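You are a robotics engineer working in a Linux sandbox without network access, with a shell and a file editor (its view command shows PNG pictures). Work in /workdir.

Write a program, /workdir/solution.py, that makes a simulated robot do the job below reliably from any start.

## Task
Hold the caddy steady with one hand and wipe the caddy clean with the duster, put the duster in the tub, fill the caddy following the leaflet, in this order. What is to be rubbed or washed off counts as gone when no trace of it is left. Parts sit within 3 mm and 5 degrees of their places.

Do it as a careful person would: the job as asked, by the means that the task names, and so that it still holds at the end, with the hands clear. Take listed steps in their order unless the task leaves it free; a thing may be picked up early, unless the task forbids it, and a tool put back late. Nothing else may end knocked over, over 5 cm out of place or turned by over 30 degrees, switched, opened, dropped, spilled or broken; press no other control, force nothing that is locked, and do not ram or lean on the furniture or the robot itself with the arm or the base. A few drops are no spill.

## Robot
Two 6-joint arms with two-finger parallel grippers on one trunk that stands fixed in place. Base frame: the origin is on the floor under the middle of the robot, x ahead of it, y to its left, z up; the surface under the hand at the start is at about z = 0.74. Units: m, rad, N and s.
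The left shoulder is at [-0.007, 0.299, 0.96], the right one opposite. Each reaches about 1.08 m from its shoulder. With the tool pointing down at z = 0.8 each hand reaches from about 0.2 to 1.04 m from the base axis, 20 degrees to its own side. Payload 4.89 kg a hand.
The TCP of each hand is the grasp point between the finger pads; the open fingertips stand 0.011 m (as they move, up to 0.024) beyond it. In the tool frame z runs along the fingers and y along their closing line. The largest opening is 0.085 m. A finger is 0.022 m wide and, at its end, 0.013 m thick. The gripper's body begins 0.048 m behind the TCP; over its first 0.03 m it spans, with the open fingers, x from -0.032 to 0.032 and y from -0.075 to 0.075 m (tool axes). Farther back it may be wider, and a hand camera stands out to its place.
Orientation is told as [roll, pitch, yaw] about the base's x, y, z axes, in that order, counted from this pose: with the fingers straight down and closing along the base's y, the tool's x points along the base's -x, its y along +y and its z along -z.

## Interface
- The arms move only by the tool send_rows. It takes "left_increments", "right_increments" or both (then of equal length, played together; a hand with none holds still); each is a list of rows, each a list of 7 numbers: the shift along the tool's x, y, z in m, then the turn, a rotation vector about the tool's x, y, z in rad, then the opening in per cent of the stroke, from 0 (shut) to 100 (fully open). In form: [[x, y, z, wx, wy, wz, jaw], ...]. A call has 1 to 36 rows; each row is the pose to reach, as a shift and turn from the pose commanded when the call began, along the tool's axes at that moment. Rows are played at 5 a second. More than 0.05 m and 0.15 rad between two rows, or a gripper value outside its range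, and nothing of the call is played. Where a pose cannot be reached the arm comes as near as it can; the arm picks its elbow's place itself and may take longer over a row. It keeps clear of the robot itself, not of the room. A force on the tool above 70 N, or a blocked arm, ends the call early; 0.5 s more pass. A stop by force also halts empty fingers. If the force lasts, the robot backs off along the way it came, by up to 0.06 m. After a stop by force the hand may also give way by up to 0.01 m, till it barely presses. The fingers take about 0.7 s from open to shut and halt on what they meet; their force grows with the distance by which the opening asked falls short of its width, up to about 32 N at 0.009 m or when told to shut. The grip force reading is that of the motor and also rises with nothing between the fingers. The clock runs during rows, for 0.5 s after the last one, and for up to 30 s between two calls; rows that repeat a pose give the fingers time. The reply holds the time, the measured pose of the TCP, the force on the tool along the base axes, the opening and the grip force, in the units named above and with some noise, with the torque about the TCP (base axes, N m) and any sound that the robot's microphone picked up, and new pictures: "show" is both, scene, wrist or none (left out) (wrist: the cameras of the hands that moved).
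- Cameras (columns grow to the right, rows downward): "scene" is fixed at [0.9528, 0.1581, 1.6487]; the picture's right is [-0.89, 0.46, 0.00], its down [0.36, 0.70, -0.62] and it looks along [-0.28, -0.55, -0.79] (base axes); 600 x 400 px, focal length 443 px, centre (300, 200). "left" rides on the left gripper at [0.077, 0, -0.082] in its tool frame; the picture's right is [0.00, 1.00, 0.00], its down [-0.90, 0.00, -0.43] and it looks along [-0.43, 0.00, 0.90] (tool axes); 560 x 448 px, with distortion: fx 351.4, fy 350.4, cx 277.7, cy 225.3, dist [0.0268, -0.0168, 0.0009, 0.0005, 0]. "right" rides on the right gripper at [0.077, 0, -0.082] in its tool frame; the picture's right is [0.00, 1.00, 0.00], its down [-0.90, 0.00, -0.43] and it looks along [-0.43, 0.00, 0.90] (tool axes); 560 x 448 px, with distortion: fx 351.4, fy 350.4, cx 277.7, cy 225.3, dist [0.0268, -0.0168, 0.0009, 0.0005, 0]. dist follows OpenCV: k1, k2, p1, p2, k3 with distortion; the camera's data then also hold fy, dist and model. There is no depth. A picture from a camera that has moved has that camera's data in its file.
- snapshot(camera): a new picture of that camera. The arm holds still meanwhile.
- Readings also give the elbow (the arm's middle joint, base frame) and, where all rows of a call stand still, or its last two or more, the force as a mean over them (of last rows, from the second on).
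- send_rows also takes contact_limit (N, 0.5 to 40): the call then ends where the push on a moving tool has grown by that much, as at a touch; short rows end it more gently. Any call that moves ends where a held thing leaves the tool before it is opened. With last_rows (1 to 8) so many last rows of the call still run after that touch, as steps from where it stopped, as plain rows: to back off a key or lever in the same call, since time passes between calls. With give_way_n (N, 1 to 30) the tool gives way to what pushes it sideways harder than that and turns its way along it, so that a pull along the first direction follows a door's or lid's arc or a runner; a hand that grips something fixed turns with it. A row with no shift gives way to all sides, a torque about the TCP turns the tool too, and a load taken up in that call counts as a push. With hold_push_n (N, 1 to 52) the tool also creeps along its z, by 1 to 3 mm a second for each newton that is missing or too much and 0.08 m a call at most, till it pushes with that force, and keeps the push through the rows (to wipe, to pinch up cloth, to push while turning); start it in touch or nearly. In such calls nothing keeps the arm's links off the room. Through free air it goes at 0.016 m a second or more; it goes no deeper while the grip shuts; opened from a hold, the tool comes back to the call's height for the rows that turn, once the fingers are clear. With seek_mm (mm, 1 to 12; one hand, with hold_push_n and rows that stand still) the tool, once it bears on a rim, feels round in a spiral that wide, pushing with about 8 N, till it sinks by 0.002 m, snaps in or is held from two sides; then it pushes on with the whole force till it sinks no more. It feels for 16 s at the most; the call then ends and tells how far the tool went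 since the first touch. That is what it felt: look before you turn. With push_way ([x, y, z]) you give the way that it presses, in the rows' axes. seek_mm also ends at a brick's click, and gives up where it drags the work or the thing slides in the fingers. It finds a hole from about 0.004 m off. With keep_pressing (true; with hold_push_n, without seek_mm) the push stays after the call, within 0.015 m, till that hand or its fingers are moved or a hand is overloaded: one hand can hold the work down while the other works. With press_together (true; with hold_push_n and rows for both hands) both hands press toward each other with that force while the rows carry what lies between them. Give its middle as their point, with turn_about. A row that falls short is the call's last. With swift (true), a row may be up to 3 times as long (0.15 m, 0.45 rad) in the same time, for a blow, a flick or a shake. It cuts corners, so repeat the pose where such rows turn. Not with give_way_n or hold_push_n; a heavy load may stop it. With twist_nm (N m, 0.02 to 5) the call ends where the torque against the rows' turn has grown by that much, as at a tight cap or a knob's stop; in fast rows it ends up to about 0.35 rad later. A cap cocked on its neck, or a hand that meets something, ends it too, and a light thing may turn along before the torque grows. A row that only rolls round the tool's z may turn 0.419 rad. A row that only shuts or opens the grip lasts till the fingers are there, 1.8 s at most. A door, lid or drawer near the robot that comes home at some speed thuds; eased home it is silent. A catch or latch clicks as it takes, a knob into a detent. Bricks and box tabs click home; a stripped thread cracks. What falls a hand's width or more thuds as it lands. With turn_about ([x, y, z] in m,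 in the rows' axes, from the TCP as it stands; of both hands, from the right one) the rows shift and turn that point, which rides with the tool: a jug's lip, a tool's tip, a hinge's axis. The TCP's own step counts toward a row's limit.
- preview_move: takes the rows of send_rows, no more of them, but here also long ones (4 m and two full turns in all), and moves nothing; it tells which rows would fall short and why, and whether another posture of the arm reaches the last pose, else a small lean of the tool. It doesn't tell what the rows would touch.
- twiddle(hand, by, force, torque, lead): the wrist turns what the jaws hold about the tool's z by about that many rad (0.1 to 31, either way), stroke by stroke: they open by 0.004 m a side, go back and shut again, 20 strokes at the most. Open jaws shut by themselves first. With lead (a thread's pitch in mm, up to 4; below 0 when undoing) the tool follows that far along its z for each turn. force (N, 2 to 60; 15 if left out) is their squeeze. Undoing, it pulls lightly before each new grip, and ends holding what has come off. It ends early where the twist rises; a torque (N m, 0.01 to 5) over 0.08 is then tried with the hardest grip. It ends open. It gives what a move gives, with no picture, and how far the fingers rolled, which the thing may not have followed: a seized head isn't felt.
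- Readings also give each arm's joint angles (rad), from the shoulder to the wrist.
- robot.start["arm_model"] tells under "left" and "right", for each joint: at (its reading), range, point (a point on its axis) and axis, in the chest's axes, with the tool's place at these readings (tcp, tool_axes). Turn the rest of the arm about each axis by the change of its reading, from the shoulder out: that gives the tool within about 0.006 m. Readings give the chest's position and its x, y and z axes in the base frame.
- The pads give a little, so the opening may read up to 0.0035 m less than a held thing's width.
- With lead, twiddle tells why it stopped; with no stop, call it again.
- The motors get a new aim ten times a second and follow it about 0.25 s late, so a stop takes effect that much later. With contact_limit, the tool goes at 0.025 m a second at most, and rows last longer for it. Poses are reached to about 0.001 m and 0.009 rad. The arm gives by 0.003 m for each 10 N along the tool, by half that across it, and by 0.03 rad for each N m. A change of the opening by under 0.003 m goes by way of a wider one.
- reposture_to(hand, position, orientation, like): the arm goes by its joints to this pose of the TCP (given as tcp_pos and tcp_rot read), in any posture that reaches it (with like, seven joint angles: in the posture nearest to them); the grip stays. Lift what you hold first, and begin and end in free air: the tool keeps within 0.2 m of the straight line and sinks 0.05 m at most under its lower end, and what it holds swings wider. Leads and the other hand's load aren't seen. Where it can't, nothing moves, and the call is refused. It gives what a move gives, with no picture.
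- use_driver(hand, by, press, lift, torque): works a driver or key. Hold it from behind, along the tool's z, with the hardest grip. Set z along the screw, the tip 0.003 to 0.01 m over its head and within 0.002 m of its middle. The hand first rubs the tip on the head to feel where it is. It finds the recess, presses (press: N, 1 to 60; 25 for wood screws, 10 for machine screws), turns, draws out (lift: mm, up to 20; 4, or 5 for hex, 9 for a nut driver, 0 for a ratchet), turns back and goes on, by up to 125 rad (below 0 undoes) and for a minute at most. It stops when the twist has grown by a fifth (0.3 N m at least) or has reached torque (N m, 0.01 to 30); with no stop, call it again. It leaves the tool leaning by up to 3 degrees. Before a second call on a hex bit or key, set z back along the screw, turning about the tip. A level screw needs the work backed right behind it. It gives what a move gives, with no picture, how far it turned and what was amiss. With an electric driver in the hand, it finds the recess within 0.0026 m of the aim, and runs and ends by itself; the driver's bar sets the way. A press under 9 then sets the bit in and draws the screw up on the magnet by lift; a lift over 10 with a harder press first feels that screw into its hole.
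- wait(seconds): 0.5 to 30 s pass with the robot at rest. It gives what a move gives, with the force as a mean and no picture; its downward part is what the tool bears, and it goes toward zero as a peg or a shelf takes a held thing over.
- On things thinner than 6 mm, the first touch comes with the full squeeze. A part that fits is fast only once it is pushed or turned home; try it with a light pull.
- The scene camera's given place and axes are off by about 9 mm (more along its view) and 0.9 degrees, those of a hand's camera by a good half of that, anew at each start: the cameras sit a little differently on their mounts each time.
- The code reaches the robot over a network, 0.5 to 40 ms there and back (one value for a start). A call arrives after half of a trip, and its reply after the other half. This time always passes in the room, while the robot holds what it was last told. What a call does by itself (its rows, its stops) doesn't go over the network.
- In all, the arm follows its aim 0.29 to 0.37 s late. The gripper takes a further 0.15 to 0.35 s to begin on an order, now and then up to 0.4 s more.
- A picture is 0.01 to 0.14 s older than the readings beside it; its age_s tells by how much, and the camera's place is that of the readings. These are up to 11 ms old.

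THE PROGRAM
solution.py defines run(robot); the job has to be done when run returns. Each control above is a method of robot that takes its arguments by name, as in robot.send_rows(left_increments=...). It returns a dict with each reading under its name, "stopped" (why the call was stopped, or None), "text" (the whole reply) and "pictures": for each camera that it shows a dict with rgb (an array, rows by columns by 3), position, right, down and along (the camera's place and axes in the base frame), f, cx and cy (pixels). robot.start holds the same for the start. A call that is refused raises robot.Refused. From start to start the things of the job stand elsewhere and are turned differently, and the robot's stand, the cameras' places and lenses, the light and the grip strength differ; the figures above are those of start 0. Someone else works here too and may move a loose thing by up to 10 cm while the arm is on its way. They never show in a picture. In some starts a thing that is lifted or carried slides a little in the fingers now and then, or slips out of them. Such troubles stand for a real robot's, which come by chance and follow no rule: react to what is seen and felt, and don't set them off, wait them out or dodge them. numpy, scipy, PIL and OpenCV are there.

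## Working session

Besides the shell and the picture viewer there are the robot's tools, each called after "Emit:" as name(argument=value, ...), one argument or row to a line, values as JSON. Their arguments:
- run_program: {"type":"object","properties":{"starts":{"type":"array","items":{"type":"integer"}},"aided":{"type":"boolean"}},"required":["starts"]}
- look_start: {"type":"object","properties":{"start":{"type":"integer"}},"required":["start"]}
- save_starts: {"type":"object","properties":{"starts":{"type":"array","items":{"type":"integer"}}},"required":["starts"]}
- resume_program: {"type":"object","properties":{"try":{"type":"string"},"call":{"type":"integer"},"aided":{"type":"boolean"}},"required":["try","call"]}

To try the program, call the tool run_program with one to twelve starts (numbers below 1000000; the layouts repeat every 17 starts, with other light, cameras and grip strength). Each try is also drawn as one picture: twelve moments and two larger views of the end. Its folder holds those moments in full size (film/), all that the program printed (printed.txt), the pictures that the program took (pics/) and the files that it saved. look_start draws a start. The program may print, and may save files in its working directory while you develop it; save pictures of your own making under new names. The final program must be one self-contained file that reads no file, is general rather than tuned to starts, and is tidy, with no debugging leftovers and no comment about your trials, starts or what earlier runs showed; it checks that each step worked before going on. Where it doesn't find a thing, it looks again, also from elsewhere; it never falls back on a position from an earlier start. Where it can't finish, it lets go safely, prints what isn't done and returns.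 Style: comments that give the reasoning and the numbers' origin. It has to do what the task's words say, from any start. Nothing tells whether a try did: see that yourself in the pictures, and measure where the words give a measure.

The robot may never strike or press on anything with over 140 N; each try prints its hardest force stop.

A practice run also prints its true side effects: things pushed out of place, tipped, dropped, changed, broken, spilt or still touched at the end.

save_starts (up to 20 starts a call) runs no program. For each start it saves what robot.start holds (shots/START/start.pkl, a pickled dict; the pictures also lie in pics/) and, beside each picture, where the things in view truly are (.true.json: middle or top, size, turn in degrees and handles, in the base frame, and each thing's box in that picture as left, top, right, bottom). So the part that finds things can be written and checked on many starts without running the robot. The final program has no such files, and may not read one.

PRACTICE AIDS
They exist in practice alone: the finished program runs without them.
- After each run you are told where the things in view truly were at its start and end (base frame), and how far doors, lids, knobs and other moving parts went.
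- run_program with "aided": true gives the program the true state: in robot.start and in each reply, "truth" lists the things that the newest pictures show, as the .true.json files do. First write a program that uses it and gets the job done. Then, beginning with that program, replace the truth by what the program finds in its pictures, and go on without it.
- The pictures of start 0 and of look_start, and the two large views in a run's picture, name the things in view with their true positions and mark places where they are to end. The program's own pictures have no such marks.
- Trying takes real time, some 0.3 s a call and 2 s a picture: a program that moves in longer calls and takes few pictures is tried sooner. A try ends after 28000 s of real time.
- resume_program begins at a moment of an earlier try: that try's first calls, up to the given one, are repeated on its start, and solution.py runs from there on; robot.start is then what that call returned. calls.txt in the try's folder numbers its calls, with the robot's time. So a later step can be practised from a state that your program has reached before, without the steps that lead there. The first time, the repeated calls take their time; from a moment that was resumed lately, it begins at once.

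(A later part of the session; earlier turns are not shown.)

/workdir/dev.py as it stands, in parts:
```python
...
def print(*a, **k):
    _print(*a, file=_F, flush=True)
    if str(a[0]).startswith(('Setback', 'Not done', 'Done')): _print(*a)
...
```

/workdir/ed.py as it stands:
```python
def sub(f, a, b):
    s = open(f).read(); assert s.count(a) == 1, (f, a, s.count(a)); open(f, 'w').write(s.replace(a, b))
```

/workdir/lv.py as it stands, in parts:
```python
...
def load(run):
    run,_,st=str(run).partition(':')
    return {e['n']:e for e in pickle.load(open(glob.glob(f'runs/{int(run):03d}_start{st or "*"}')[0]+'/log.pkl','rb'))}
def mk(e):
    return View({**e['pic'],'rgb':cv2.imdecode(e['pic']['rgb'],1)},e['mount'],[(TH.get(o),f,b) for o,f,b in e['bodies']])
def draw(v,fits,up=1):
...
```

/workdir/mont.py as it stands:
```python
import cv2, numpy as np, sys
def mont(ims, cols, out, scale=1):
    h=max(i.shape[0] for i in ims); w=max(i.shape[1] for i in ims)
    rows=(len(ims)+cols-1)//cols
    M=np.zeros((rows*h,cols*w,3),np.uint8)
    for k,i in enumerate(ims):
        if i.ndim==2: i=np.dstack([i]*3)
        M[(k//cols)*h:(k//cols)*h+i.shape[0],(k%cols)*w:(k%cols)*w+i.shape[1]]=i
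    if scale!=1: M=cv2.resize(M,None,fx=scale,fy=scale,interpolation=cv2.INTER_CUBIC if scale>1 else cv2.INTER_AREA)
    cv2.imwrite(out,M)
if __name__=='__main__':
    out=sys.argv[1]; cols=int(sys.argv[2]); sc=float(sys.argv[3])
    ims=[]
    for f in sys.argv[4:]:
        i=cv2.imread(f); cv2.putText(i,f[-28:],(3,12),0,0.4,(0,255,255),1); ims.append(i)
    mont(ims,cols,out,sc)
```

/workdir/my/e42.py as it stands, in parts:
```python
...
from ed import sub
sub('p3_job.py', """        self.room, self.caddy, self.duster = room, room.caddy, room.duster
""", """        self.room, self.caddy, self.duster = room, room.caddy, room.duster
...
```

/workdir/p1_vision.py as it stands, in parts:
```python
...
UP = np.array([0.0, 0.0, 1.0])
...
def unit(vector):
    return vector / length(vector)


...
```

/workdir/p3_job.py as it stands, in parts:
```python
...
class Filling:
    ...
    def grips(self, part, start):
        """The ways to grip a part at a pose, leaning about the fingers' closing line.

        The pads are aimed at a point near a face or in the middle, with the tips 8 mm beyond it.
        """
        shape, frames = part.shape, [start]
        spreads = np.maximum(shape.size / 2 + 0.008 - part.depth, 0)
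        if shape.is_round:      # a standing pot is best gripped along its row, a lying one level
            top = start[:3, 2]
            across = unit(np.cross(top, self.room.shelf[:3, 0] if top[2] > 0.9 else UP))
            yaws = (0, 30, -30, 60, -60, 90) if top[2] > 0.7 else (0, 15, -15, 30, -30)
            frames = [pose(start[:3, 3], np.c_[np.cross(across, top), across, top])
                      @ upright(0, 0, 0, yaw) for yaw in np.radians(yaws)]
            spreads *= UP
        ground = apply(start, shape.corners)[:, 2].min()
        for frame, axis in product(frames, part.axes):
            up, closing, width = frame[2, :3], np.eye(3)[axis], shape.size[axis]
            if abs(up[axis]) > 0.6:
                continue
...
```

```bash
cd /workdir; cat > ev.sh <<'E'
#!/bin/sh
# ev.sh RUN START PATTERN BEFORE AFTER: log lines round a pattern, without the bulk
grep -v "<genexpr>" runs/$1_start$2/log.txt | grep -B$4 -A$5 -- "$3" | cut -c1-185 | sed 's/^\[ *\([0-9.]*\) *[0-9]*s c\([0-9]*\)\]/\1 c\2/'
E
chmod +x ev.sh; ./ev.sh 034 115 "Setback" 9 6; echo; ./ev.sh 034 104 "missed the tissue" 9 12; echo;  ./ev.sh 034 114 "plan green" 3 32 | head -60
```

```text
128.6 c42   fit v15 recognise caddy (726.2 259.9 740.0 | 0.0 0.0 -11.5) d (0.8 -0.2 0.0 | 0.0 0.0 0.1) sup 0.91 sh 0.66 col 1.00 w 0.91 sp 0.14
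128.6 c42   fit v15 stayed caddy (726.1 260.0 740.0 | 0.0 0.0 -11.5) d (-0.0 0.0 0.0 | 0.0 0.0 0.0) sup 0.96 sh 0.66 col 1.00 w 0.96 sp 0.14
128.6 c42   specks v15 19 [[-39, 28], [55, 28], [-20, 36], [-39, 36], [43, 36], [-2, 38], [-52, 42], [17, 44], [-27, 48], [13, 51], [2, 52], [35, 52]]
135.6 c44   truth duster off [-3.  1. 31.] yaw None tilt None
135.6 c44   fit v16 recognise caddy (725.5 261.2 740.0 | 0.0 0.0 -11.8) d (-0.9 1.1 0.0 | 0.0 0.0 -0.3) sup 0.69 sh 0.61 col 1.00 w 0.69 sp 0.41
135.6 c44   fit v16 stayed caddy (725.5 261.3 740.0 | 0.0 0.0 -11.8) d (0.0 0.1 0.0 | 0.0 0.0 0.0) sup 0.73 sh 0.61 col 1.00 w 0.73 sp 0.39
136.7 c46   reply send_rows stopped in row 4 (right hand): the force on the tool changed by as much as was asked; the commanded pose now l []
138.0 c46   feel True err [ -2.9 -15.1  31.4] F [0.3, -0.2, -0.3]
138.8 c47   grip 0.03 0.0296 0.0
Setback: the fingers missed the caddy's wall
140.3 c48 wipe
141.9 c49 inspect right
147.7 c51   truth duster off [-3.  1. 31.] yaw None tilt None
147.7 c51   fit v17 recognise caddy (730.9 257.0 740.0 | 0.0 0.0 -13.5) d (6.1 -3.2 0.0 | 0.0 0.0 -1.7) sup 0.09 sh 0.69 col 0.87 w 0.09 sp 0.59
147.7 c51   fit v17 stayed caddy (727.2 258.8 740.0 | 0.0 0.0 -12.2) d (2.2 -2.1 0.0 | 0.0 0.0 -0.5) sup 0.11 sh 0.68 col 0.86 w 0.11 sp 0.42
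147.7 c51   sight v17 caddy (707.9 311.9 740.0 | 0.0 0.0 -9.5) 1.00

332.2 c135 locate tissue pack
332.2 c135 confirm tissue pack 
344.5 c139   fit v34 recognise tissue pack (776.9 -34.3 745.0 | 0.0 0.0 -0.1) d (0.1 0.3 0.0 | 0.0 0.0 -0.1) sup 0.82 sh 1.00 col 1.00 w 0.82 sp 0.15
344.5 c139   plan tissue pack left w50 lean 0>0 tip [ 0.  0. 50.] to (769.7 246.8 743.5 | 0.0 0.0 -13.5) True
344.5 c139 take tissue pack left 
359.2 c143   fit v35 recognise tissue pack (776.2 -35.1 745.0 | 0.0 0.0 0.2) d (-0.7 -0.8 0.0 | 0.0 0.0 0.2) sup 0.87 sh 1.00 col 0.96 w 0.87 sp 0.10
360.2 c145   reply send_rows stopped in row 9 (left hand): the force on the tool changed by as much as was asked; the commanded pose now li []
362.5 c145   feel True err [-0.2  0.4 12.5] F [0.6, 0.7, 0.5]
363.3 c146   grip 0.0645 0.0645 0.1
Setback: the fingers missed the tissue pack
364.9 c147 locate caddy
364.9 c147 confirm caddy 
369.4 c149   fit v36 recognise caddy (739.0 254.2 740.0 | 0.0 0.0 -13.5) d (0.2 0.1 0.0 | 0.0 0.0 0.0) sup 0.88 sh 0.99 col 1.00 w 0.88 sp 0.09
369.4 c149   fit v36 stayed caddy (739.0 254.2 740.0 | 0.0 0.0 -13.5) d (-0.0 0.0 0.0 | 0.0 0.0 0.0) sup 0.97 sh 0.99 col 1.00 w 0.97 sp 0.08
369.4 c149 locate tissue pack
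369.4 c149 confirm tissue pack 
379.0 c152   fit v37 recognise tissue pack (774.9 -36.4 745.0 | 0.0 0.0 0.1) d (-1.3 -1.3 0.0 | 0.0 0.0 -0.1) sup 0.13 sh 1.00 col 0.23 w 0.08 sp 0.44
379.0 c152   fit v37 recognise tissue pack (778.3 -31.2 734.6 | 0.0 0.0 0.1) d (2.1 3.9 -10.4 | 0.0 0.0 -0.0) sup 0.19 sh 1.00 col 0.26 w 0.12 sp 1.29
379.0 c152   sight v37 tissue pack
381.8 c154   sight v38 tissue pack (749.2 -22.8 745.0 | 0.0 0.0 0.0) 0.81
381.8 c154 confirm tissue pack 
384.3 c156   fit v39 recognise tissue pack (749.4 -22.1 745.0 | 0.0 0.0 -0.0) d (0.3 0.7 0.0 | 0.0 0.0 -0.1) sup 0.66 sh 1.00 col 1.00 w 0.66 sp 0.16

534.0 c230 locate green pot
534.0 c230 confirm green pot 
544.6 c233   fit v54 recognise green pot (877.3 -122.6 745.0 | 0.0 0.0 -11.1) d (-0.6 -0.2 0.0 | 0.0 0.0 0.0) sup 0.92 sh 1.00 col 0.94 w 0.92 sp 0.16
544.6 c233   plan green pot right w51 lean 21>21 tip [ 3.  0. 81.] to (683.9 310.4 743.5 | 0.0 0.0 19.9) True
544.6 c233 take green pot right 
551.1 c235   fit v55 recognise green pot (877.0 -122.5 745.0 | 0.0 0.0 2.1) d (-0.3 0.1 0.0 | 0.0 0.0 2.0) sup 0.68 sh 1.00 col 0.78 w 0.68 sp 0.18
551.1 c235   fit v55 recognise green pot (878.9 -122.4 743.1 | 0.0 0.0 2.9) d (1.6 0.2 -1.9 | 0.0 0.0 2.8) sup 0.71 sh 1.00 col 0.77 w 0.71 sp 0.46
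554.8 c237   feel False err [-0.2 -0.2 -0.5] F [-0.3, -0.8, -1.3]
556.8 c238   grip 0 0.0509 20.6
558.1 c239 insert right 
563.2 c241   truth sugar pot off [ 1. -0.  5.] yaw -70.0 tilt 0
563.2 c241   fit v56 fit green pot (684.0 311.1 863.5 | 0.0 -0.4 20.1) d (1.2 0.3 1.2 | -0.1 -0.6 0.2) sup 0.88 sh 0.85 col 0.57 w 0.85 sp 0.54
563.2 c241   fit v56 stayed caddy (738.0 250.8 740.0 | 0.0 0.0 19.9) d (0.0 -0.2 0.0 | 0.0 0.0 0.0) sup 0.89 sh 0.29 col 1.00 w 0.89 sp 0.14
563.2 c241   hold (29.6 0.3 94.1 | 180.0 -20.4 179.7) True
567.2 c243   feel False err [-0.5  0.6 -0.5] F [-0.2, 1.2, -1.1]
568.3 c245   truth sugar pot off [ 0. -1.  4.] yaw -70.0 tilt 1
568.3 c245   fit v57 fit green pot (683.3 310.7 834.5 | -0.1 -0.4 20.2) d (-0.1 0.1 0.9 | -0.0 -0.5 0.0) sup 0.87 sh 0.90 col 0.41 w 0.70 sp 0.51
568.3 c245   fit v57 stayed caddy (738.1 250.7 740.0 | 0.0 0.0 19.9) d (0.1 -0.1 0.0 | 0.0 0.0 0.0) sup 0.93 sh 0.28 col 1.00 w 0.93 sp 0.15
568.3 c245   hold (29.4 0.4 93.2 | 180.0 -19.9 179.7) True
571.9 c247   feel False err [ 0.6 -0.3  0.6] F [0.1, 0.6, 0.2]
575.8 c248   feel False err [-0.5 -0.2  0. ] F [-0.4, 0.1, 0.2]
579.8 c252   grip 0.057999999999999996 0.0579 0.1
592.4 c257   fit v58 recognise caddy (738.1 250.7 740.0 | 0.0 0.0 20.0) d (-0.0 0.0 0.0 | 0.0 0.0 0.1) sup 0.95 sh 0.34 col 1.00 w 0.95 sp 0.11
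592.4 c257   fit v58 stayed caddy (738.1 250.7 740.0 | 0.0 0.0 20.0) d (-0.0 -0.0 0.0 | 0.0 0.0 -0.0) sup 0.96 sh 0.34 col 1.00 w 0.96 sp 0.11
592.4 c257   check green pot False [-1.5 -1.7 -0. ]
592.4 c257   plan green pot left w51 lean 0>0 tip [ 0.  0. 80.] to (683.9 310.0 743.5 | 0.0 0.0 20.0) True
592.4 c257 take green pot left 
624.0 c259   fit v59 recognise green pot (683.3 308.0 743.5 | 0.0 0.0 0.1) d (0.2 0.1 0.0 | 0.0 0.0 -0.0) sup 0.76 sh 0.77 col 0.88 w 0.76 sp 0.10
627.6 c261   feel False err [-0.6  0.2 -0.1] F [0.6, 0.1, -0.2]
629.5 c262   grip 0 0.0506 20.5
630.8 c263 insert left 
633.3 c265   truth sugar pot off [-1.  0.  6.] yaw -50.0 tilt 0
633.3 c265   fit v60 fit green pot (684.1 310.7 863.7 | 0.0 0.2 20.1) d (0.1 1.0 1.1 | -0.0 -0.1 0.0) sup 0.93 sh 0.90 col 0.61 w 0.93 sp 0.34
633.3 c265   fit v60 stayed caddy (737.9 250.7 740.0 | 0.0 0.0 20.0) d (-0.2 0.0 0.0 | 0.0 0.0 0.0) sup 1.00 sh 0.30 col 1.00 w 1.00 sp 0.15
633.3 c265   hold (-0.8 1.0 99.7 | 180.0 0.1 180.0) True
637.2 c267   feel False err [-0.6  0.3  0.4] F [0.3, 0.0, -0.7]
638.3 c269   truth sugar pot off [ 1. -0.  4.] yaw -50.0 tilt 0
638.3 c269   fit v61 fit green pot (683.3 310.7 834.0 | 0.0 0.3 20.1) d (0.2 0.2 -0.2 | 0.0 0.1 -0.0) sup 0.95 sh 0.91 col 0.58 w 0.92 sp 0.33
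638.3 c269   fit v61 stayed caddy (738.0 250.9 740.0 | 0.0 0.0 20.1) d (0.2 0.2 0.0 | 0.0 0.0 0.0) sup 0.82 sh 0.27 col 1.00 w 0.82 sp 0.18
638.3 c269   hold (-0.9 1.1 99.8 | -180.0 -0.0 180.0) True
644.5 c274   feel False err [-0.2 -0.  -0.2] F [-0.6, -0.2, -1.3]
648.6 c275   feel False err [-0.5 -0.5  0.6] F [-0.3, 0.8, 0.0]
649.9 c276   grip 0.057999999999999996 0.058 0.1
654.1 c279   fit v62 recognise caddy (738.0 250.9 740.0 | 0.0 0.0 20.0) d (0.0 -0.0 -0.0 | 0.0 0.0 -0.1) sup 0.98 sh 0.33 col 1.00 w 0.98 sp 0.12
654.1 c279   fit v62 stayed caddy (738.0 250.9 740.0 | 0.0 0.0 20.0) d (0.0 0.0 0.0 | 0.0 0.0 0.0) sup 0.98 sh 0.33 col 1.00 w 0.98 sp 0.12
654.1 c279   check green pot True [-1.2 -0.8 -0. ]
656.9 c281   fit v63 recognise caddy (737.9 250.7 740.0 | 0.0 0.0 19.9) d (-0.2 -0.1 0.0 | 0.0 0.0 -0.0) sup 0.98 sh 0.31 col 1.00 w 0.98 sp 0.12
656.9 c281   fit v63 stayed caddy (737.9 250.7 740.0 | 0.0 0.0 19.9) d (0.0 0.0 0.0 | 0.0 0.0 -0.0) sup 0.98 sh 0.31 col 1.00 w 0.98 sp 0.12
656.9 c281   check lid True [-0.8 -0.4 -0. ]
659.9 c283   fit v64 recognise caddy (737.6 250.4 740.0 | 0.0 0.0 20.0) d (-0.4 -0.3 0.0 | 0.0 0.0 0.1) sup 0.87 sh 0.32 col 0.98 w 0.87 sp 0.12
659.9 c283   fit v64 stayed caddy (737.6 250.4 740.0 | 0.0 0.0 20.0) d (0.0 -0.0 0.0 | 0.0 0.0 0.0) sup 0.94 sh 0.32 col 0.98 w 0.94 sp 0.12
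659.9 c283   check purple pot True [-1.  -0.6 -0. ]
662.5 c285   fit v65 recognise caddy (737.6 251.2 740.0 | 0.0 0.0 20.0) d (0.3 0.8 0.0 | 0.0 0.0 -0.0) sup 0.66 sh 0.37 col 1.00 w 0.66 sp 0.13
662.5 c285   fit v65 stayed caddy (737.6 251.2 740.0 | 0.0 0.0 20.0) d (0.0 -0.0 0.0 | 0.0 0.0 -0.0) sup 0.93 sh 0.37 col 1.00 w 0.93 sp 0.10
662.5 c285   check orange pot True [-0.1 -1.  -0. ]
665.1 c287   fit v66 recognise caddy (738.1 251.0 740.0 | 0.0 0.0 20.0) d (0.4 -0.3 0.0 | 0.0 0.0 0.0) sup 0.98 sh 0.35 col 1.00 w 0.98 sp 0.11
665.1 c287   fit v66 stayed caddy (738.1 251.0 740.0 | 0.0 0.0 20.0) d (0.0 0.0 0.0 | 0.0 0.0 0.0) sup 0.99 sh 0.35 col 1.00 w 0.99 sp 0.11
665.1 c287   check green pot True [-1.2 -0.8 -0. ]
```

```bash
cd /workdir; python3 - <<'E'
import cv2, glob
from mont import mont
ims=[]
for f,box in (('runs/034_start101/film/00_0s.png',None),):
    pass
import pickle
from lv import *
L=load('34:114')
for n in (55,54,22,23,24):
    ims.append(draw(mk(L[n]),[]))
i=cv2.imread('shots/0/pics/000_scene.png') if glob.glob('shots/0/pics/000_scene.png') else None
ims.append(cv2.resize(cv2.imread('runs/034_start101/pics/000_scene.png')[110:230,200:350],(560,448),interpolation=cv2.INTER_CUBIC))
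mont(ims,3,'my/a.png',0.85)
E
```

```text
(no output)
```

View /workdir/my/a.png

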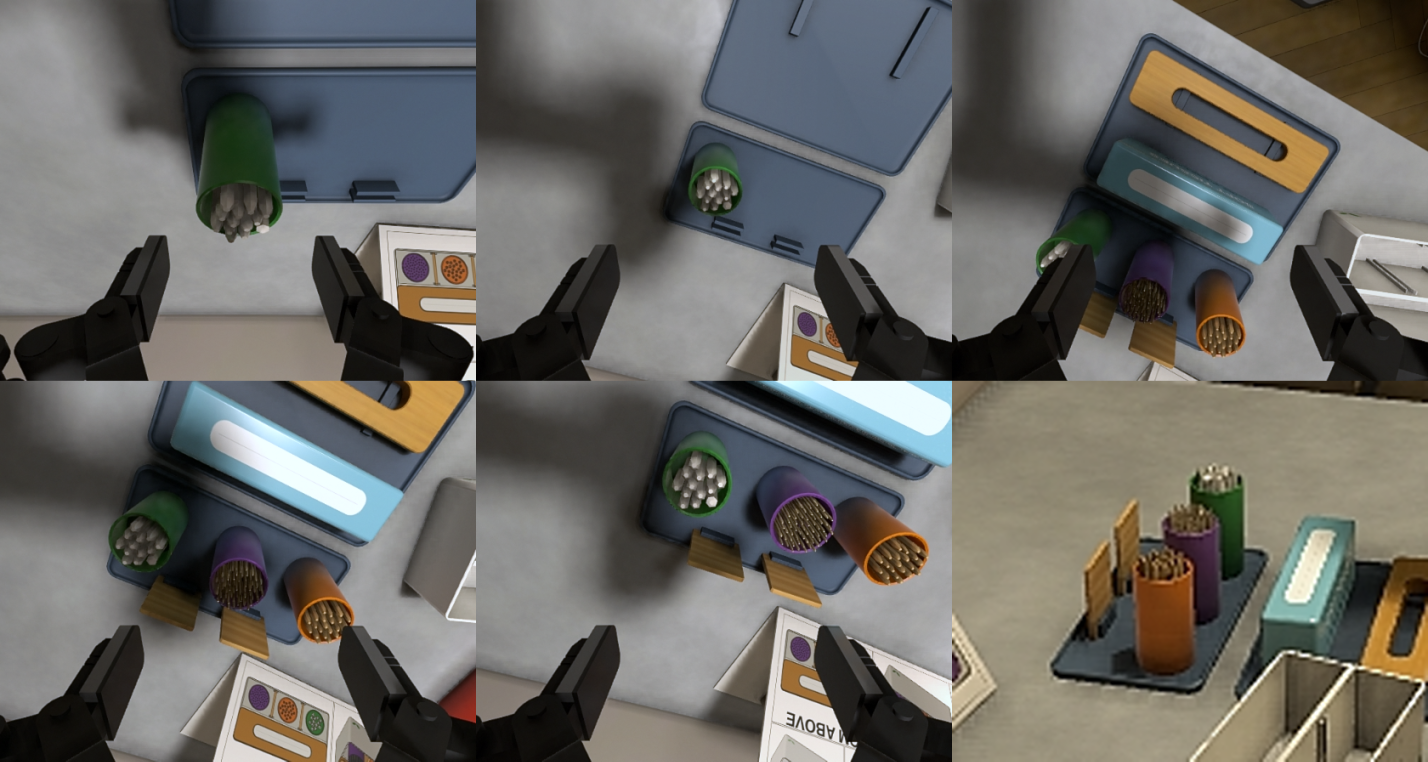

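```bash
cd /workdir; python3 - <<'E'
from ed import sub
sub('p3_job.py', """            top = start[:3, 2]
            across = unit(np.cross(top, self.room.shelf[:3, 0] if top[2] > 0.9 else UP))
""", """            top, row = start[:3, 2], self.caddy.pose if part.inside else self.room.shelf
            across = unit(np.cross(top, row[:3, 0] if top[2] > 0.9 else UP))
""")
E
./ev.sh 034 110 "pack slipped" 1 48 | grep -v "caddy"; echo; ./ev.sh 034 104 "green pot slipped" 1 32 | grep -v caddy
```

```text
376.1 c149   reply send_rows stopped in row 13 (left hand): the held thing left the tool; the commanded pose is now the measured one ['heard']
Setback: the tissue pack slipped out of the left hand
383.0 c151 locate tissue pack
383.0 c151 confirm tissue pack 
385.6 c153   fit v39 recognise tissue pack (773.6 184.6 864.5 | -0.2 -0.2 4.9) d (-2.1 0.7 0.0 | 0.0 -0.0 0.3) sup 0.09 sh 1.00 col 0.08 w 0.04 sp 0.74
385.6 c153   fit v39 recognise tissue pack (773.9 184.0 863.8 | -0.2 -0.2 4.9) d (-1.9 0.1 -0.7 | 0.0 -0.0 0.3) sup 0.09 sh 1.00 col 0.08 w 0.04 sp 1.42
385.6 c153   sight v39 tissue pack
388.3 c155   sight v40 tissue pack (778.5 53.1 745.0 | 0.0 0.0 1.9) 0.65
388.3 c155 confirm tissue pack 
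391.4 c157   fit v41 recognise tissue pack (777.6 53.2 745.0 | 0.0 0.0 2.1) d (-0.9 0.1 0.0 | 0.0 0.0 0.2) sup 0.61 sh 1.00 col 1.00 w 0.61 sp 0.22
391.4 c157   fit v41 recognise tissue pack (777.1 53.7 747.4 | 0.0 0.0 1.9) d (-1.4 0.7 2.4 | 0.0 0.0 0.0) sup 0.59 sh 1.00 col 1.00 w 0.59 sp 0.46
391.4 c157   plan tissue pack left w50 lean 0>0 tip [ 0.  0. 50.] to (775.9 279.5 743.5 | 0.0 0.0 7.3) True
391.4 c157 take tissue pack left 
398.3 c159   fit v42 recognise tissue pack (776.6 51.8 745.0 | 0.0 0.0 2.3) d (-1.1 -1.3 0.0 | 0.0 0.0 0.3) sup 0.57 sh 1.00 col 1.00 w 0.57 sp 0.13
398.3 c159   fit v42 recognise tissue pack (776.6 53.0 747.0 | 0.0 0.0 2.4) d (-1.1 -0.1 2.0 | 0.0 0.0 0.4) sup 0.58 sh 1.00 col 1.00 w 0.58 sp 0.24
398.3 c159   fit v42 stayed tissue pack (777.1 53.2 745.0 | 0.0 0.0 1.7) d (-0.6 0.1 0.0 | 0.0 0.0 -0.4) sup 0.34 sh 1.00 col 0.99 w 0.34 sp 0.13
398.3 c159   sight v42 tissue pack
Setback: the tissue pack is not where it was
402.9 c161 locate tissue pack
402.9 c161 confirm tissue pack 
406.0 c163   fit v44 recognise tissue pack (777.8 52.9 745.0 | 0.0 0.0 1.9) d (0.1 -0.3 0.0 | 0.0 0.0 -0.2) sup 0.66 sh 1.00 col 1.00 w 0.66 sp 0.20
406.0 c163   fit v44 recognise tissue pack (777.4 53.0 746.3 | 0.0 0.0 1.8) d (-0.2 -0.1 1.3 | 0.0 0.0 -0.2) sup 0.65 sh 1.00 col 1.00 w 0.65 sp 0.47
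406.0 c163   plan tissue pack left w50 lean 0>0 tip [ 0.  0. 50.] to (775.5 279.6 743.5 | 0.0 0.0 7.3) True
406.0 c163 take tissue pack left 
414.9 c166   fit v45 recognise tissue pack (776.2 52.6 745.0 | 0.0 0.0 2.8) d (-1.5 -0.2 -0.0 | 0.0 0.0 1.0) sup 0.59 sh 1.00 col 0.99 w 0.59 sp 0.10
414.9 c166   fit v45 recognise tissue pack (776.7 53.3 750.3 | 0.0 0.0 2.5) d (-1.1 0.4 5.3 | 0.0 0.0 0.6) sup 0.62 sh 1.00 col 0.98 w 0.62 sp 0.21
414.9 c166   fit v45 stayed tissue pack (776.4 52.6 745.0 | 0.0 0.0 2.6) d (-1.3 -0.2 0.0 | 0.0 0.0 0.8) sup 0.56 sh 1.00 col 0.99 w 0.56 sp 0.10
414.9 c166   sight v45 tissue pack
Setback: the tissue pack is not where it was
422.2 c169 locate tissue pack
422.2 c169 confirm tissue pack 
425.2 c171   fit v47 recognise tissue pack (777.8 52.8 745.0 | 0.0 0.0 1.9) d (0.0 -0.1 0.0 | 0.0 0.0 0.0) sup 0.61 sh 1.00 col 1.00 w 0.61 sp 0.21
425.2 c171   fit v47 recognise tissue pack (777.3 53.3 747.0 | 0.0 0.0 1.8) d (-0.5 0.4 2.0 | 0.0 0.0 -0.0) sup 0.66 sh 1.00 col 1.00 w 0.66 sp 0.47
425.2 c171   plan tissue pack left w50 lean 12>12 tip [ 0.  2. 50.] to (776.0 279.4 743.5 | 0.0 0.0 7.3) True
425.2 c171 take tissue pack left 
432.3 c173   fit v48 recognise tissue pack (776.5 52.4 745.0 | 0.0 0.0 2.6) d (-1.3 -0.4 0.0 | 0.0 0.0 0.7) sup 0.62 sh 1.00 col 0.92 w 0.62 sp 0.12
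432.3 c173   fit v48 recognise tissue pack (776.4 53.5 748.2 | 0.0 0.0 2.3) d (-1.3 0.7 3.2 | 0.0 0.0 0.4) sup 0.59 sh 1.00 col 0.86 w 0.59 sp 0.22
435.9 c175   feel False err [-0.2  0.1 -0.1] F [-0.1, 0.8, -0.1]

608.8 c264   reply send_rows stopped in row 11 (left hand): the held thing left the tool; the commanded pose is now the measured one ['heard']
Setback: the green pot slipped out of the left hand
614.6 c266 locate green pot
614.6 c266 confirm green pot 
617.8 c268   fit v62 recognise green pot (824.6 32.0 862.6 | 1.3 -0.1 -7.1) d (-0.1 1.3 -0.0 | 0.0 0.0 0.0) sup 0.00 sh 1.00 col 0.20 w 0.00 sp 2.86
617.8 c268   fit v62 recognise green pot (824.6 31.9 862.6 | 1.3 -0.1 -7.1) d (-0.1 1.2 -0.1 | 0.0 0.0 0.0) sup 0.00 sh 1.00 col 0.20 w 0.00 sp 4.93
617.8 c268   sight v62 green pot
620.4 c270   sight v63 green pot
643.4 c279 STUDY 64 green pot [ 0.991 -0.022  0.77 ] (array([ 0.988, -0.021,  0.773]), array([ 0.89,  0.43, -0.18]), np.float64(0.86)) [([0.993, -0.019, 0.772], 99)]
643.4 c279   plan green pot None
643.4 c279   plan green pot right w51 lean 24>34 tip [-7.  0. 52.] to (787.9 -58.4 770.5 | -30.1 -90.0 0.0) False
643.4 c279 take green pot right 
678.4 c281   fit v67 recognise green pot (947.3 -40.0 781.3 | 179.9 -80.1 25.8) d (-0.1 -0.6 1.7 | -0.1 0.3 -0.0) sup 0.96 sh 1.00 col 1.00 w 0.96 sp 0.21
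681.9 c283   feel False err [-0.5 -0.7 -0. ] F [0.5, 0.4, -0.2]
683.9 c284   grip 0 0.0505 21.3
685.1 c285 set_down right 
698.3 c289   reply send_rows stopped in row 2 (right hand): the force on the tool changed by as much as was asked; the commanded pose now l []
699.6 c289   feel True err [-0.3 -0.7  1.2] F [0.8, -0.2, -0.1]
700.9 c290   grip 0.065 0.0658 0.2
702.3 c291 locate green pot
702.3 c291 confirm green pot 
709.5 c294   fit v68 recognise green pot (789.9 -54.6 771.6 | 7.7 -89.7 -38.2) d (1.1 4.3 0.2 | -0.4 0.3 -0.0) sup 0.61 sh 1.00 col 0.29 w 0.42 sp 1.19
709.5 c294   plan green pot left w51 lean 48>42 tip [-5.  0. 82.] to (726.8 333.5 743.5 | 0.0 0.0 -13.7) True
709.5 c294 take green pot left 
721.1 c297   fit v69 recognise green pot (799.0 -54.1 769.7 | -178.9 -89.6 151.0) d (-0.8 4.6 -7.7 | 2.1 -0.4 -0.0) sup 0.56 sh 1.00 col 0.30 w 0.39 sp 1.05
721.1 c297   sight v69 green pot
Setback: the green pot is not where it was
```

```bash
cd /workdir; for s in 52 58 67 68; do echo == $s; head -c 300000 runs/031_start$s/log.txt | grep -v "<genexpr>\|caddy\|confirm\|locate" | grep -B7 "missed the divider" | head -34 | cut -c1-200 | sed 's/^\[ *\([0-9.]*\) *[0-9]*s c\([0-9]*\)\]/\1/'; done
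```

```text
== 52
437.7   plan divider left w56 lean 0>0 tip [ 0.  0. 60.] to (763.1 257.6 743.5 | 0.0 0.0 -101.4) True
437.7 take divider left 
446.2   fit v48 recognise divider (778.9 199.9 740.1 | 0.0 0.0 -117.5) d (-2.3 -2.1 0.0 | 0.0 0.0 -0.4) sup 0.68 sh 0.74 col 1.00 w 0.68 sp 0.15
446.2   fit v48 recognise divider (779.4 204.0 733.3 | 0.0 0.0 -117.5) d (-6.2 -3.5 -6.8 | 0.0 0.0 -0.4) sup 0.90 sh 0.72 col 1.00 w 0.90 sp 0.55
449.9   feel False err [-0.4 -0.3 -0.9] F [0.0, 0.5, -0.9]
452.1   grip 0 0.0661 34.2
453.8   grip 0.07050000000000001 0.0703 0.0
Setback: the fingers missed the divider
--
536.5   fit v56 stayed divider (812.8 200.3 735.3 | 0.0 0.0 47.0) d (0.2 -4.0 0.0 | 0.0 0.0 1.4) sup 0.77 sh 0.90 col 1.00 w 0.77 sp 0.48
536.5   plan divider left w56 lean 0>0 tip [ 0.  0. 60.] to (810.1 264.4 743.5 | 0.0 0.0 62.9) True
536.5 take divider left 
543.9   fit v57 recognise divider (814.3 204.7 735.3 | 0.0 0.0 45.8) d (4.3 1.9 0.0 | 0.0 0.0 -1.2) sup 0.92 sh 0.78 col 1.00 w 0.92 sp 0.12
547.5   feel False err [ 0.3 -1.   0. ] F [0.2, 0.4, -0.2]
549.4   grip 0 0.0661 34.4
550.9   grip 0.07050000000000001 0.0703 0.2
Setback: the fingers missed the divider
== 58
567.0   plan divider None
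567.0   plan divider right w56 lean 18>2 tip [ 0.  3. 38.] to (815.3 -34.7 813.5 | -0.2 -90.0 0.0) False
567.0 take divider right 
612.8   fit v59 recognise divider (936.0 -36.1 757.9 | 92.2 -71.5 -150.5) d (2.0 -0.5 0.4 | -0.4 -2.4 -0.8) sup 1.00 sh 1.00 col 0.97 w 1.00 sp 0.38
616.2   feel False err [-0.3  2.8 -0. ] F [-0.1, -0.9, 0.3]
619.1   grip 0 0.0 34.0
621.3   grip 0.07050000000000001 0.0703 0.1
Setback: the fingers missed the divider
--
665.8   plan divider None
665.8   plan divider right w56 lean 19>1 tip [ 0. -3. 68.] to (739.3 -34.5 813.5 | 179.8 -90.0 0.0) False
665.8 take divider right 
698.5   fit v66 recognise divider (902.0 31.6 758.6 | -91.0 -71.1 -148.4) d (1.6 -0.4 0.7 | 0.2 -1.6 0.3) sup 1.00 sh 0.97 col 1.00 w 1.00 sp 0.35
702.0   feel False err [ 1.5  0.3 -0.2] F [0.5, 0.3, -0.1]
703.8   grip 0 0.0 33.8
705.9   grip 0.07050000000000001 0.0709 0.1
Setback: the fingers missed the divider
--
729.4   plan divider None
729.4   plan divider right w56 lean 19>1 tip [ 0. -3. 68.] to (739.3 -34.5 813.5 | 179.8 -90.0 0.0) False
729.4 take divider right 
764.6   fit v69 recognise divider (902.6 32.3 757.7 | -88.9 -70.9 -150.9) d (1.2 1.0 0.2 | -0.1 -0.8 0.4) sup 1.00 sh 1.00 col 0.84 w 1.00 sp 0.41
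768.1   feel False err [-1.2 -0.2 -0.3] F [-1.0, -0.1, -0.8]
770.4   grip 0 0.0 34.1
772.2   grip 0.07050000000000001 0.0708 0.1
Setback: the fingers missed the divider
== 67
235.8   plan divider None
235.8   plan divider right w56 lean 23>12 tip [-2.  2. 11.] to (538.7 -615.4 813.5 | -107.7 90.0 0.0) False
235.8 take divider right 
271.3   fit v41 recognise divider (700.6 -518.7 746.7 | 42.9 77.9 -133.3) d (-0.2 -0.4 0.2 | -0.1 0.2 -0.7) sup 1.00 sh 1.00 col 0.87 w 1.00 sp 0.33
275.0   feel False err [ 0.7 -0.3  0.5] F [-0.4, 0.6, 0.1]
277.5   grip 0 0.0001 20.9
279.6   grip 0.07050000000000001 0.0705 0.0
Setback: the fingers missed the divider
== 68
499.9   plan divider right w56 lean 9>9 tip [-1.  0. 60.] to (709.7 -290.3 743.5 | 0.0 0.0 49.3) True
499.9 take divider right 
508.2   fit v56 recognise divider (731.0 -502.4 745.0 | 0.0 0.0 48.8) d (0.5 -2.2 0.0 | 0.0 0.0 3.2) sup 0.25 sh 1.00 col 0.10 w 0.12 sp 0.54
508.2   fit v56 recognise divider (730.2 -501.8 728.3 | 0.0 0.0 45.1) d (0.4 -1.3 -16.7 | 0.0 0.0 -0.5) sup 0.78 sh 1.00 col 1.00 w 0.78 sp 0.97
509.4   reply send_rows stopped in row 9 (right hand): the force on the tool changed by as much as was asked; the commanded pose now l []
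512.1   feel True err [ 0.9 -0.4  5. ] F [-0.3, 0.9, 1.4]
513.1   grip 0.07050000000000001 0.0712 0.2
Setback: the fingers missed the divider
--
545.2   fit v61 recognise divider (730.9 -499.6 728.3 | 0.0 0.0 45.7) d (0.3 -0.1 0.0 | 0.0 0.0 0.4) sup 0.81 sh 1.00 col 1.00 w 0.81 sp 0.38
545.2   plan divider right w56 lean 21>21 tip [-3.  0. 61.] to (709.8 -290.3 743.5 | 0.0 0.0 49.3) True
545.2 take divider right 
553.9   fit v62 recognise divider (732.2 -501.0 728.3 | 0.0 0.0 45.1) d (-0.1 -1.8 0.0 | 0.0 0.0 -0.7) sup 0.78 sh 1.00 col 1.00 w 0.78 sp 0.51
555.0   reply send_rows stopped in row 9 (right hand): the force on the tool changed by as much as was asked; the commanded pose now l []
557.5   feel True err [0.6 0.4 5.3] F [-0.5, 0.2, 1.3]
558.5   grip 0.07050000000000001 0.0713 0.5
Setback: the fingers missed the divider
```

```bash
cd /workdir/runs/032_start109/pics; python3 /workdir/mont.py /workdir/my/a.png 3 0.85 211_left.png 218_left.png 222_left.png 262_left.png 277_left.png 281_left.png; cd /workdir; sed -n '176,225p' runs/032_start109/calls.txt | awk '{printf "%s:%s ", $1, $2}'; echo; ./ev.sh 034 109 "insert left" 0 22 | tail -50 | head -30
```

```text
176:411.0 177:412.3 178:414.7 179:416.9 180:418.1 181:422.1 182:422.1 183:424.2 184:426.1 185:427.1 186:427.1 187:428.8 188:430.4 189:431.7 190:433.2 191:434.3 192:435.7 193:436.8 194:437.6 195:439.1 196:440.2 197:441.9 198:443.2 199:444.1 200:445.0 201:445.8 202:447.3 203:448.6 204:449.4 205:450.3 206:451.8 207:453.1 208:454.0 209:454.9 210:455.7 211:457.1 212:458.4 213:460.0 214:461.2 215:462.6 216:463.9 217:465.5 218:469.2 219:474.3 220:475.1 221:476.4 222:477.9 223:481.6 224:481.6 225:486.3 
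403.6 c172 take lid left 
420.8 c176   fit v42 recognise lid (686.0 -41.3 752.5 | 0.0 0.0 0.2) d (0.6 2.6 0.0 | 0.0 0.0 0.2) sup 0.24 sh 0.89 col 0.87 w 0.24 sp 0.23
--
427.8 c180 insert left 
431.7 c182   truth slotted lid off [-0.  1.  1.] yaw -72.0 tilt 0
431.7 c182   fit v43 fit lid (755.3 254.9 866.2 | 0.0 -0.1 17.8) d (0.2 1.0 0.4 | 0.0 -0.0 0.1) sup 0.57 sh 0.56 col 0.99 w 0.57 sp 0.15
431.7 c182   fit v43 stayed caddy (726.5 240.9 740.0 | 0.0 0.0 17.2) d (-0.2 -1.1 0.0 | 0.0 0.0 -0.2) sup 0.98 sh 0.16 col 1.00 w 0.62 sp 0.35
431.7 c182   hold (1.4 0.2 22.9 | 180.0 -0.0 89.9) True
443.0 c184   feel False err [ 1.  -1.5 -1.5] F [0.0, -0.2, -0.9]
444.1 c186   truth slotted lid off [-1. -1.  0.] yaw -73.0 tilt 0
444.1 c186   fit v44 fit lid (757.5 248.8 832.6 | 0.0 -0.1 17.3) d (-0.1 -0.0 0.2 | 0.0 -0.0 0.1) sup 1.00 sh 0.56 col 1.00 w 1.00 sp 0.15
444.1 c186   fit v44 stayed caddy (726.5 241.0 740.0 | 0.0 0.0 17.3) d (0.1 0.0 0.0 | 0.0 0.0 0.1) sup 1.00 sh 0.05 col 1.00 w 0.20 sp 1.91
444.1 c186   hold (1.4 0.1 22.7 | -180.0 0.0 89.8) True
448.3 c191   reply send_rows stopped in row 3 (left hand): the force on the tool changed by as much as was asked; the commanded pose now li []
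449.8 c191   feel True err [-0.4  0.   0.8] F [-0.1, 0.6, 0.2]
452.4 c193   feel False err [-0.5  0.7  0. ] F [-0.5, -1.3, -1.2]
453.9 c194   grip 0.067 0.0674 0.0
459.0 c197   fit v45 recognise caddy (726.5 241.9 740.0 | 0.0 0.0 17.4) d (0.3 0.9 0.0 | 0.0 0.0 0.1) sup 0.94 sh 0.43 col 1.00 w 0.94 sp 0.09
459.0 c197   fit v45 stayed caddy (726.5 241.9 740.0 | 0.0 0.0 17.4) d (-0.0 0.0 0.0 | 0.0 0.0 0.0) sup 0.98 sh 0.43 col 1.00 w 0.98 sp 0.09
459.0 c197   check lid True [ 0.  -0.6  0. ]
459.0 c197 locate purple pot
459.0 c197 confirm purple pot 
469.5 c200   fit v46 recognise purple pot (876.7 -34.6 745.0 | 0.0 0.0 -1.9) d (-0.2 0.1 0.0 | 0.0 0.0 -0.0) sup 0.84 sh 1.00 col 0.92 w 0.84 sp 0.17
469.5 c200   plan purple pot right w51 lean 3>3 tip [ 0.  0. 80.] to (719.5 161.9 743.5 | 0.0 0.0 17.4) True
469.5 c200 take purple pot right 
475.8 c202   fit v47 recognise purple pot (876.7 -34.8 745.0 | 0.0 0.0 -0.0) d (-0.0 -0.2 0.0 | 0.0 0.0 -0.0) sup 0.85 sh 1.00 col 0.83 w 0.85 sp 0.10
--
530.1 c231 insert left 
533.8 c233   truth stirrer pot off [1. 0. 4.] yaw -73.0 tilt 0
533.8 c233   fit v53 fit orange pot (696.6 233.4 860.6 | 0.0 -0.0 17.5) d (0.6 0.5 0.6 | 0.0 -0.0 -0.0) sup 0.97 sh 0.90 col 0.61 w 0.97 sp 0.32
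```

View /workdir/my/a.png

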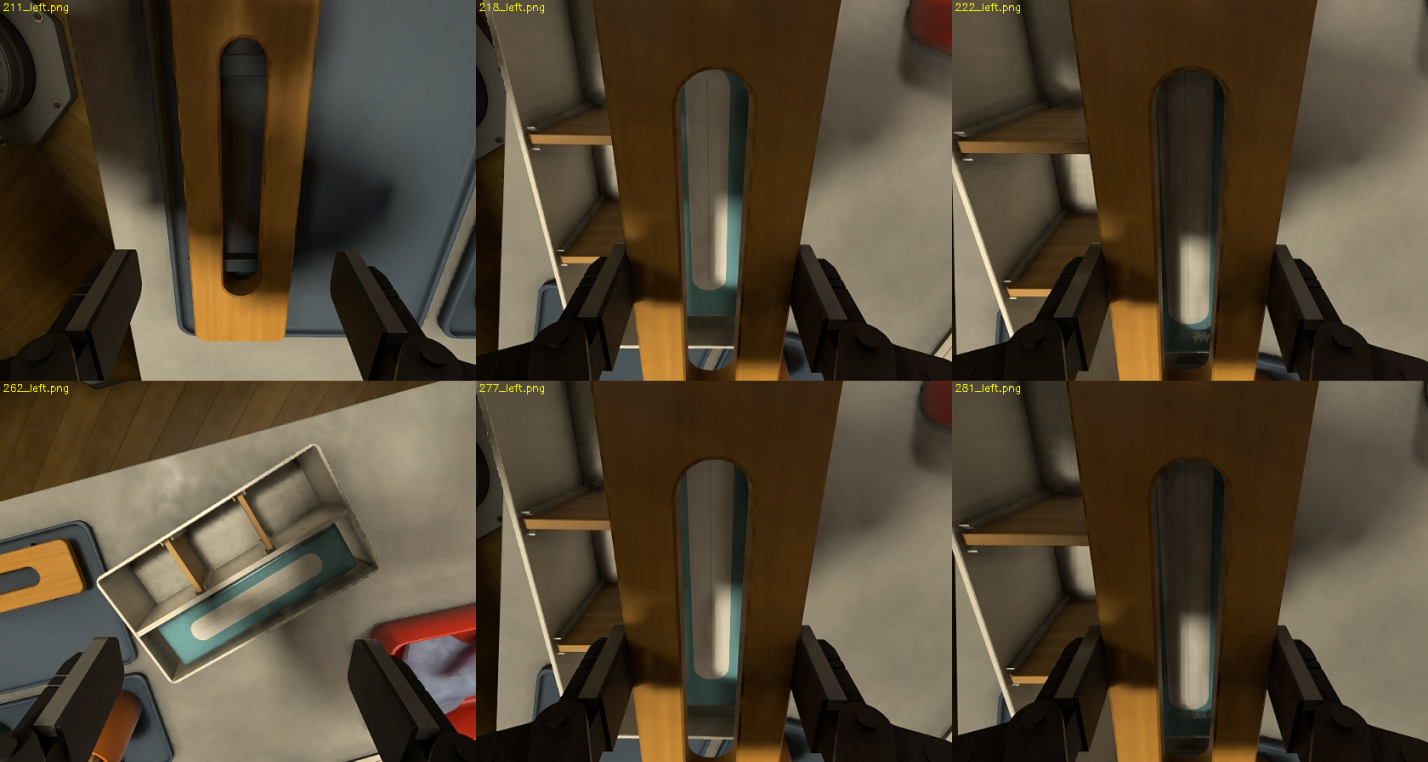

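```bash
cd /workdir; python3 - <<'E'
import glob,re
for f in sorted(glob.glob('runs/02[2-9]_*/log.txt')+glob.glob('runs/03[0-4]_*/log.txt')):
    on=False; out=[]; n=0
    for l in open(f):
        n+=1
        if n>3000: break
        if re.search(r'\] take ',l): on='take lid' in l; stage=0
        if on and 'hold' in l: stage+=1
        if on and stage>=2 and ' feel ' in l: out.append(re.search(r'feel (\w)\w+ err \[([^\]]*)\]',l).group(1)+re.search(r'err \[([^\]]*)\]',l).group(1).split()[-1])
        if on and 'check lid' in l: out.append(l.split('check lid')[1].strip()); on=False
    if any(o[0]=='T' and o[1]!='r' for o in out) or any('False' in o for o in out): print(f[5:-8],out)
E
grep -h "check lid" runs/02[2-9]_*/log.txt runs/03[04]_*/log.txt | wc -l
```

```text
022_start0 ['T0.5', 'F1.5', 'True [-0.1 -0.4  0. ]']
022_start10 ['T2.', 'T1.5', 'F-0.3', 'True [-1.   0.3  0. ]']
022_start11 ['T0.9', 'T1.3', 'T1.8', 'F0.1', 'True [-0.7 -0.7  0. ]']
022_start2 ['T-1.', 'True [-1.2  0.4  0. ]']
022_start4 ['T2.3', 'T2.4', 'T2.5', 'F-0.5', 'True [-1.1  0.7  0. ]']
023_start29 ['T1.3', 'T2.8', 'F1.6', 'True [-1.   0.1 -0. ]']
030_start43 ['T2.3', 'F-0.6', 'True [ 0.4  0.5 -0. ]']
030_start60 ['T1.9', 'F-0.2', 'True [ 0.4  0.7 -0. ]']
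034_start109 ['T0.8', 'F0.', 'True [ 0.  -0.6  0. ]']
034_start116 ['T2.2', 'F-0.4', 'True [-0.1 -0.5  0. ]']
57
```

```bash
cd /workdir; ls; wc -l p1_vision.py p2_arm.py p3_job.py; cat build.sh
```

```text
__pycache__
base.py
build.sh
cfg.py
chk.py
col.py
collect.py
dev.py
dm.py
drop.py
dropd.py
e1.py
e2.py
e3.py
e4.py
ed.py
ev.sh
f1.py
f2.py
f3.py
f4.py
f5.py
fal.py
g1.py
g2.py
g3.py
geo.py
kin.py
leaf.py
lv.py
m1.py
m2.py
m3.py
mont.py
my
p1_vision.py
p2_arm.py
p3_job.py
pics
probe.py
probe2.py
runs
shots
skip.py
solution.py
start0
stowt.py
t1.py
t10.py
t11.py
t12.py
t13.py
t14.py
t15.py
t16.py
t17.py
t18.py
t19.py
t2.py
t20.py
t21.py
t22.py
t3.py
t4.py
t5.py
t6.py
t7.py
t8.py
t9.py
tab.py
walls.py
  650 p1_vision.py
  240 p2_arm.py
  890 p3_job.py
 1780 total
#!/bin/sh
# build.sh [extra files]: the program, with development wrappers appended
cd /workdir && cat p1_vision.py p2_arm.py p3_job.py "$@" > solution.py && python3 -m py_compile solution.py
```

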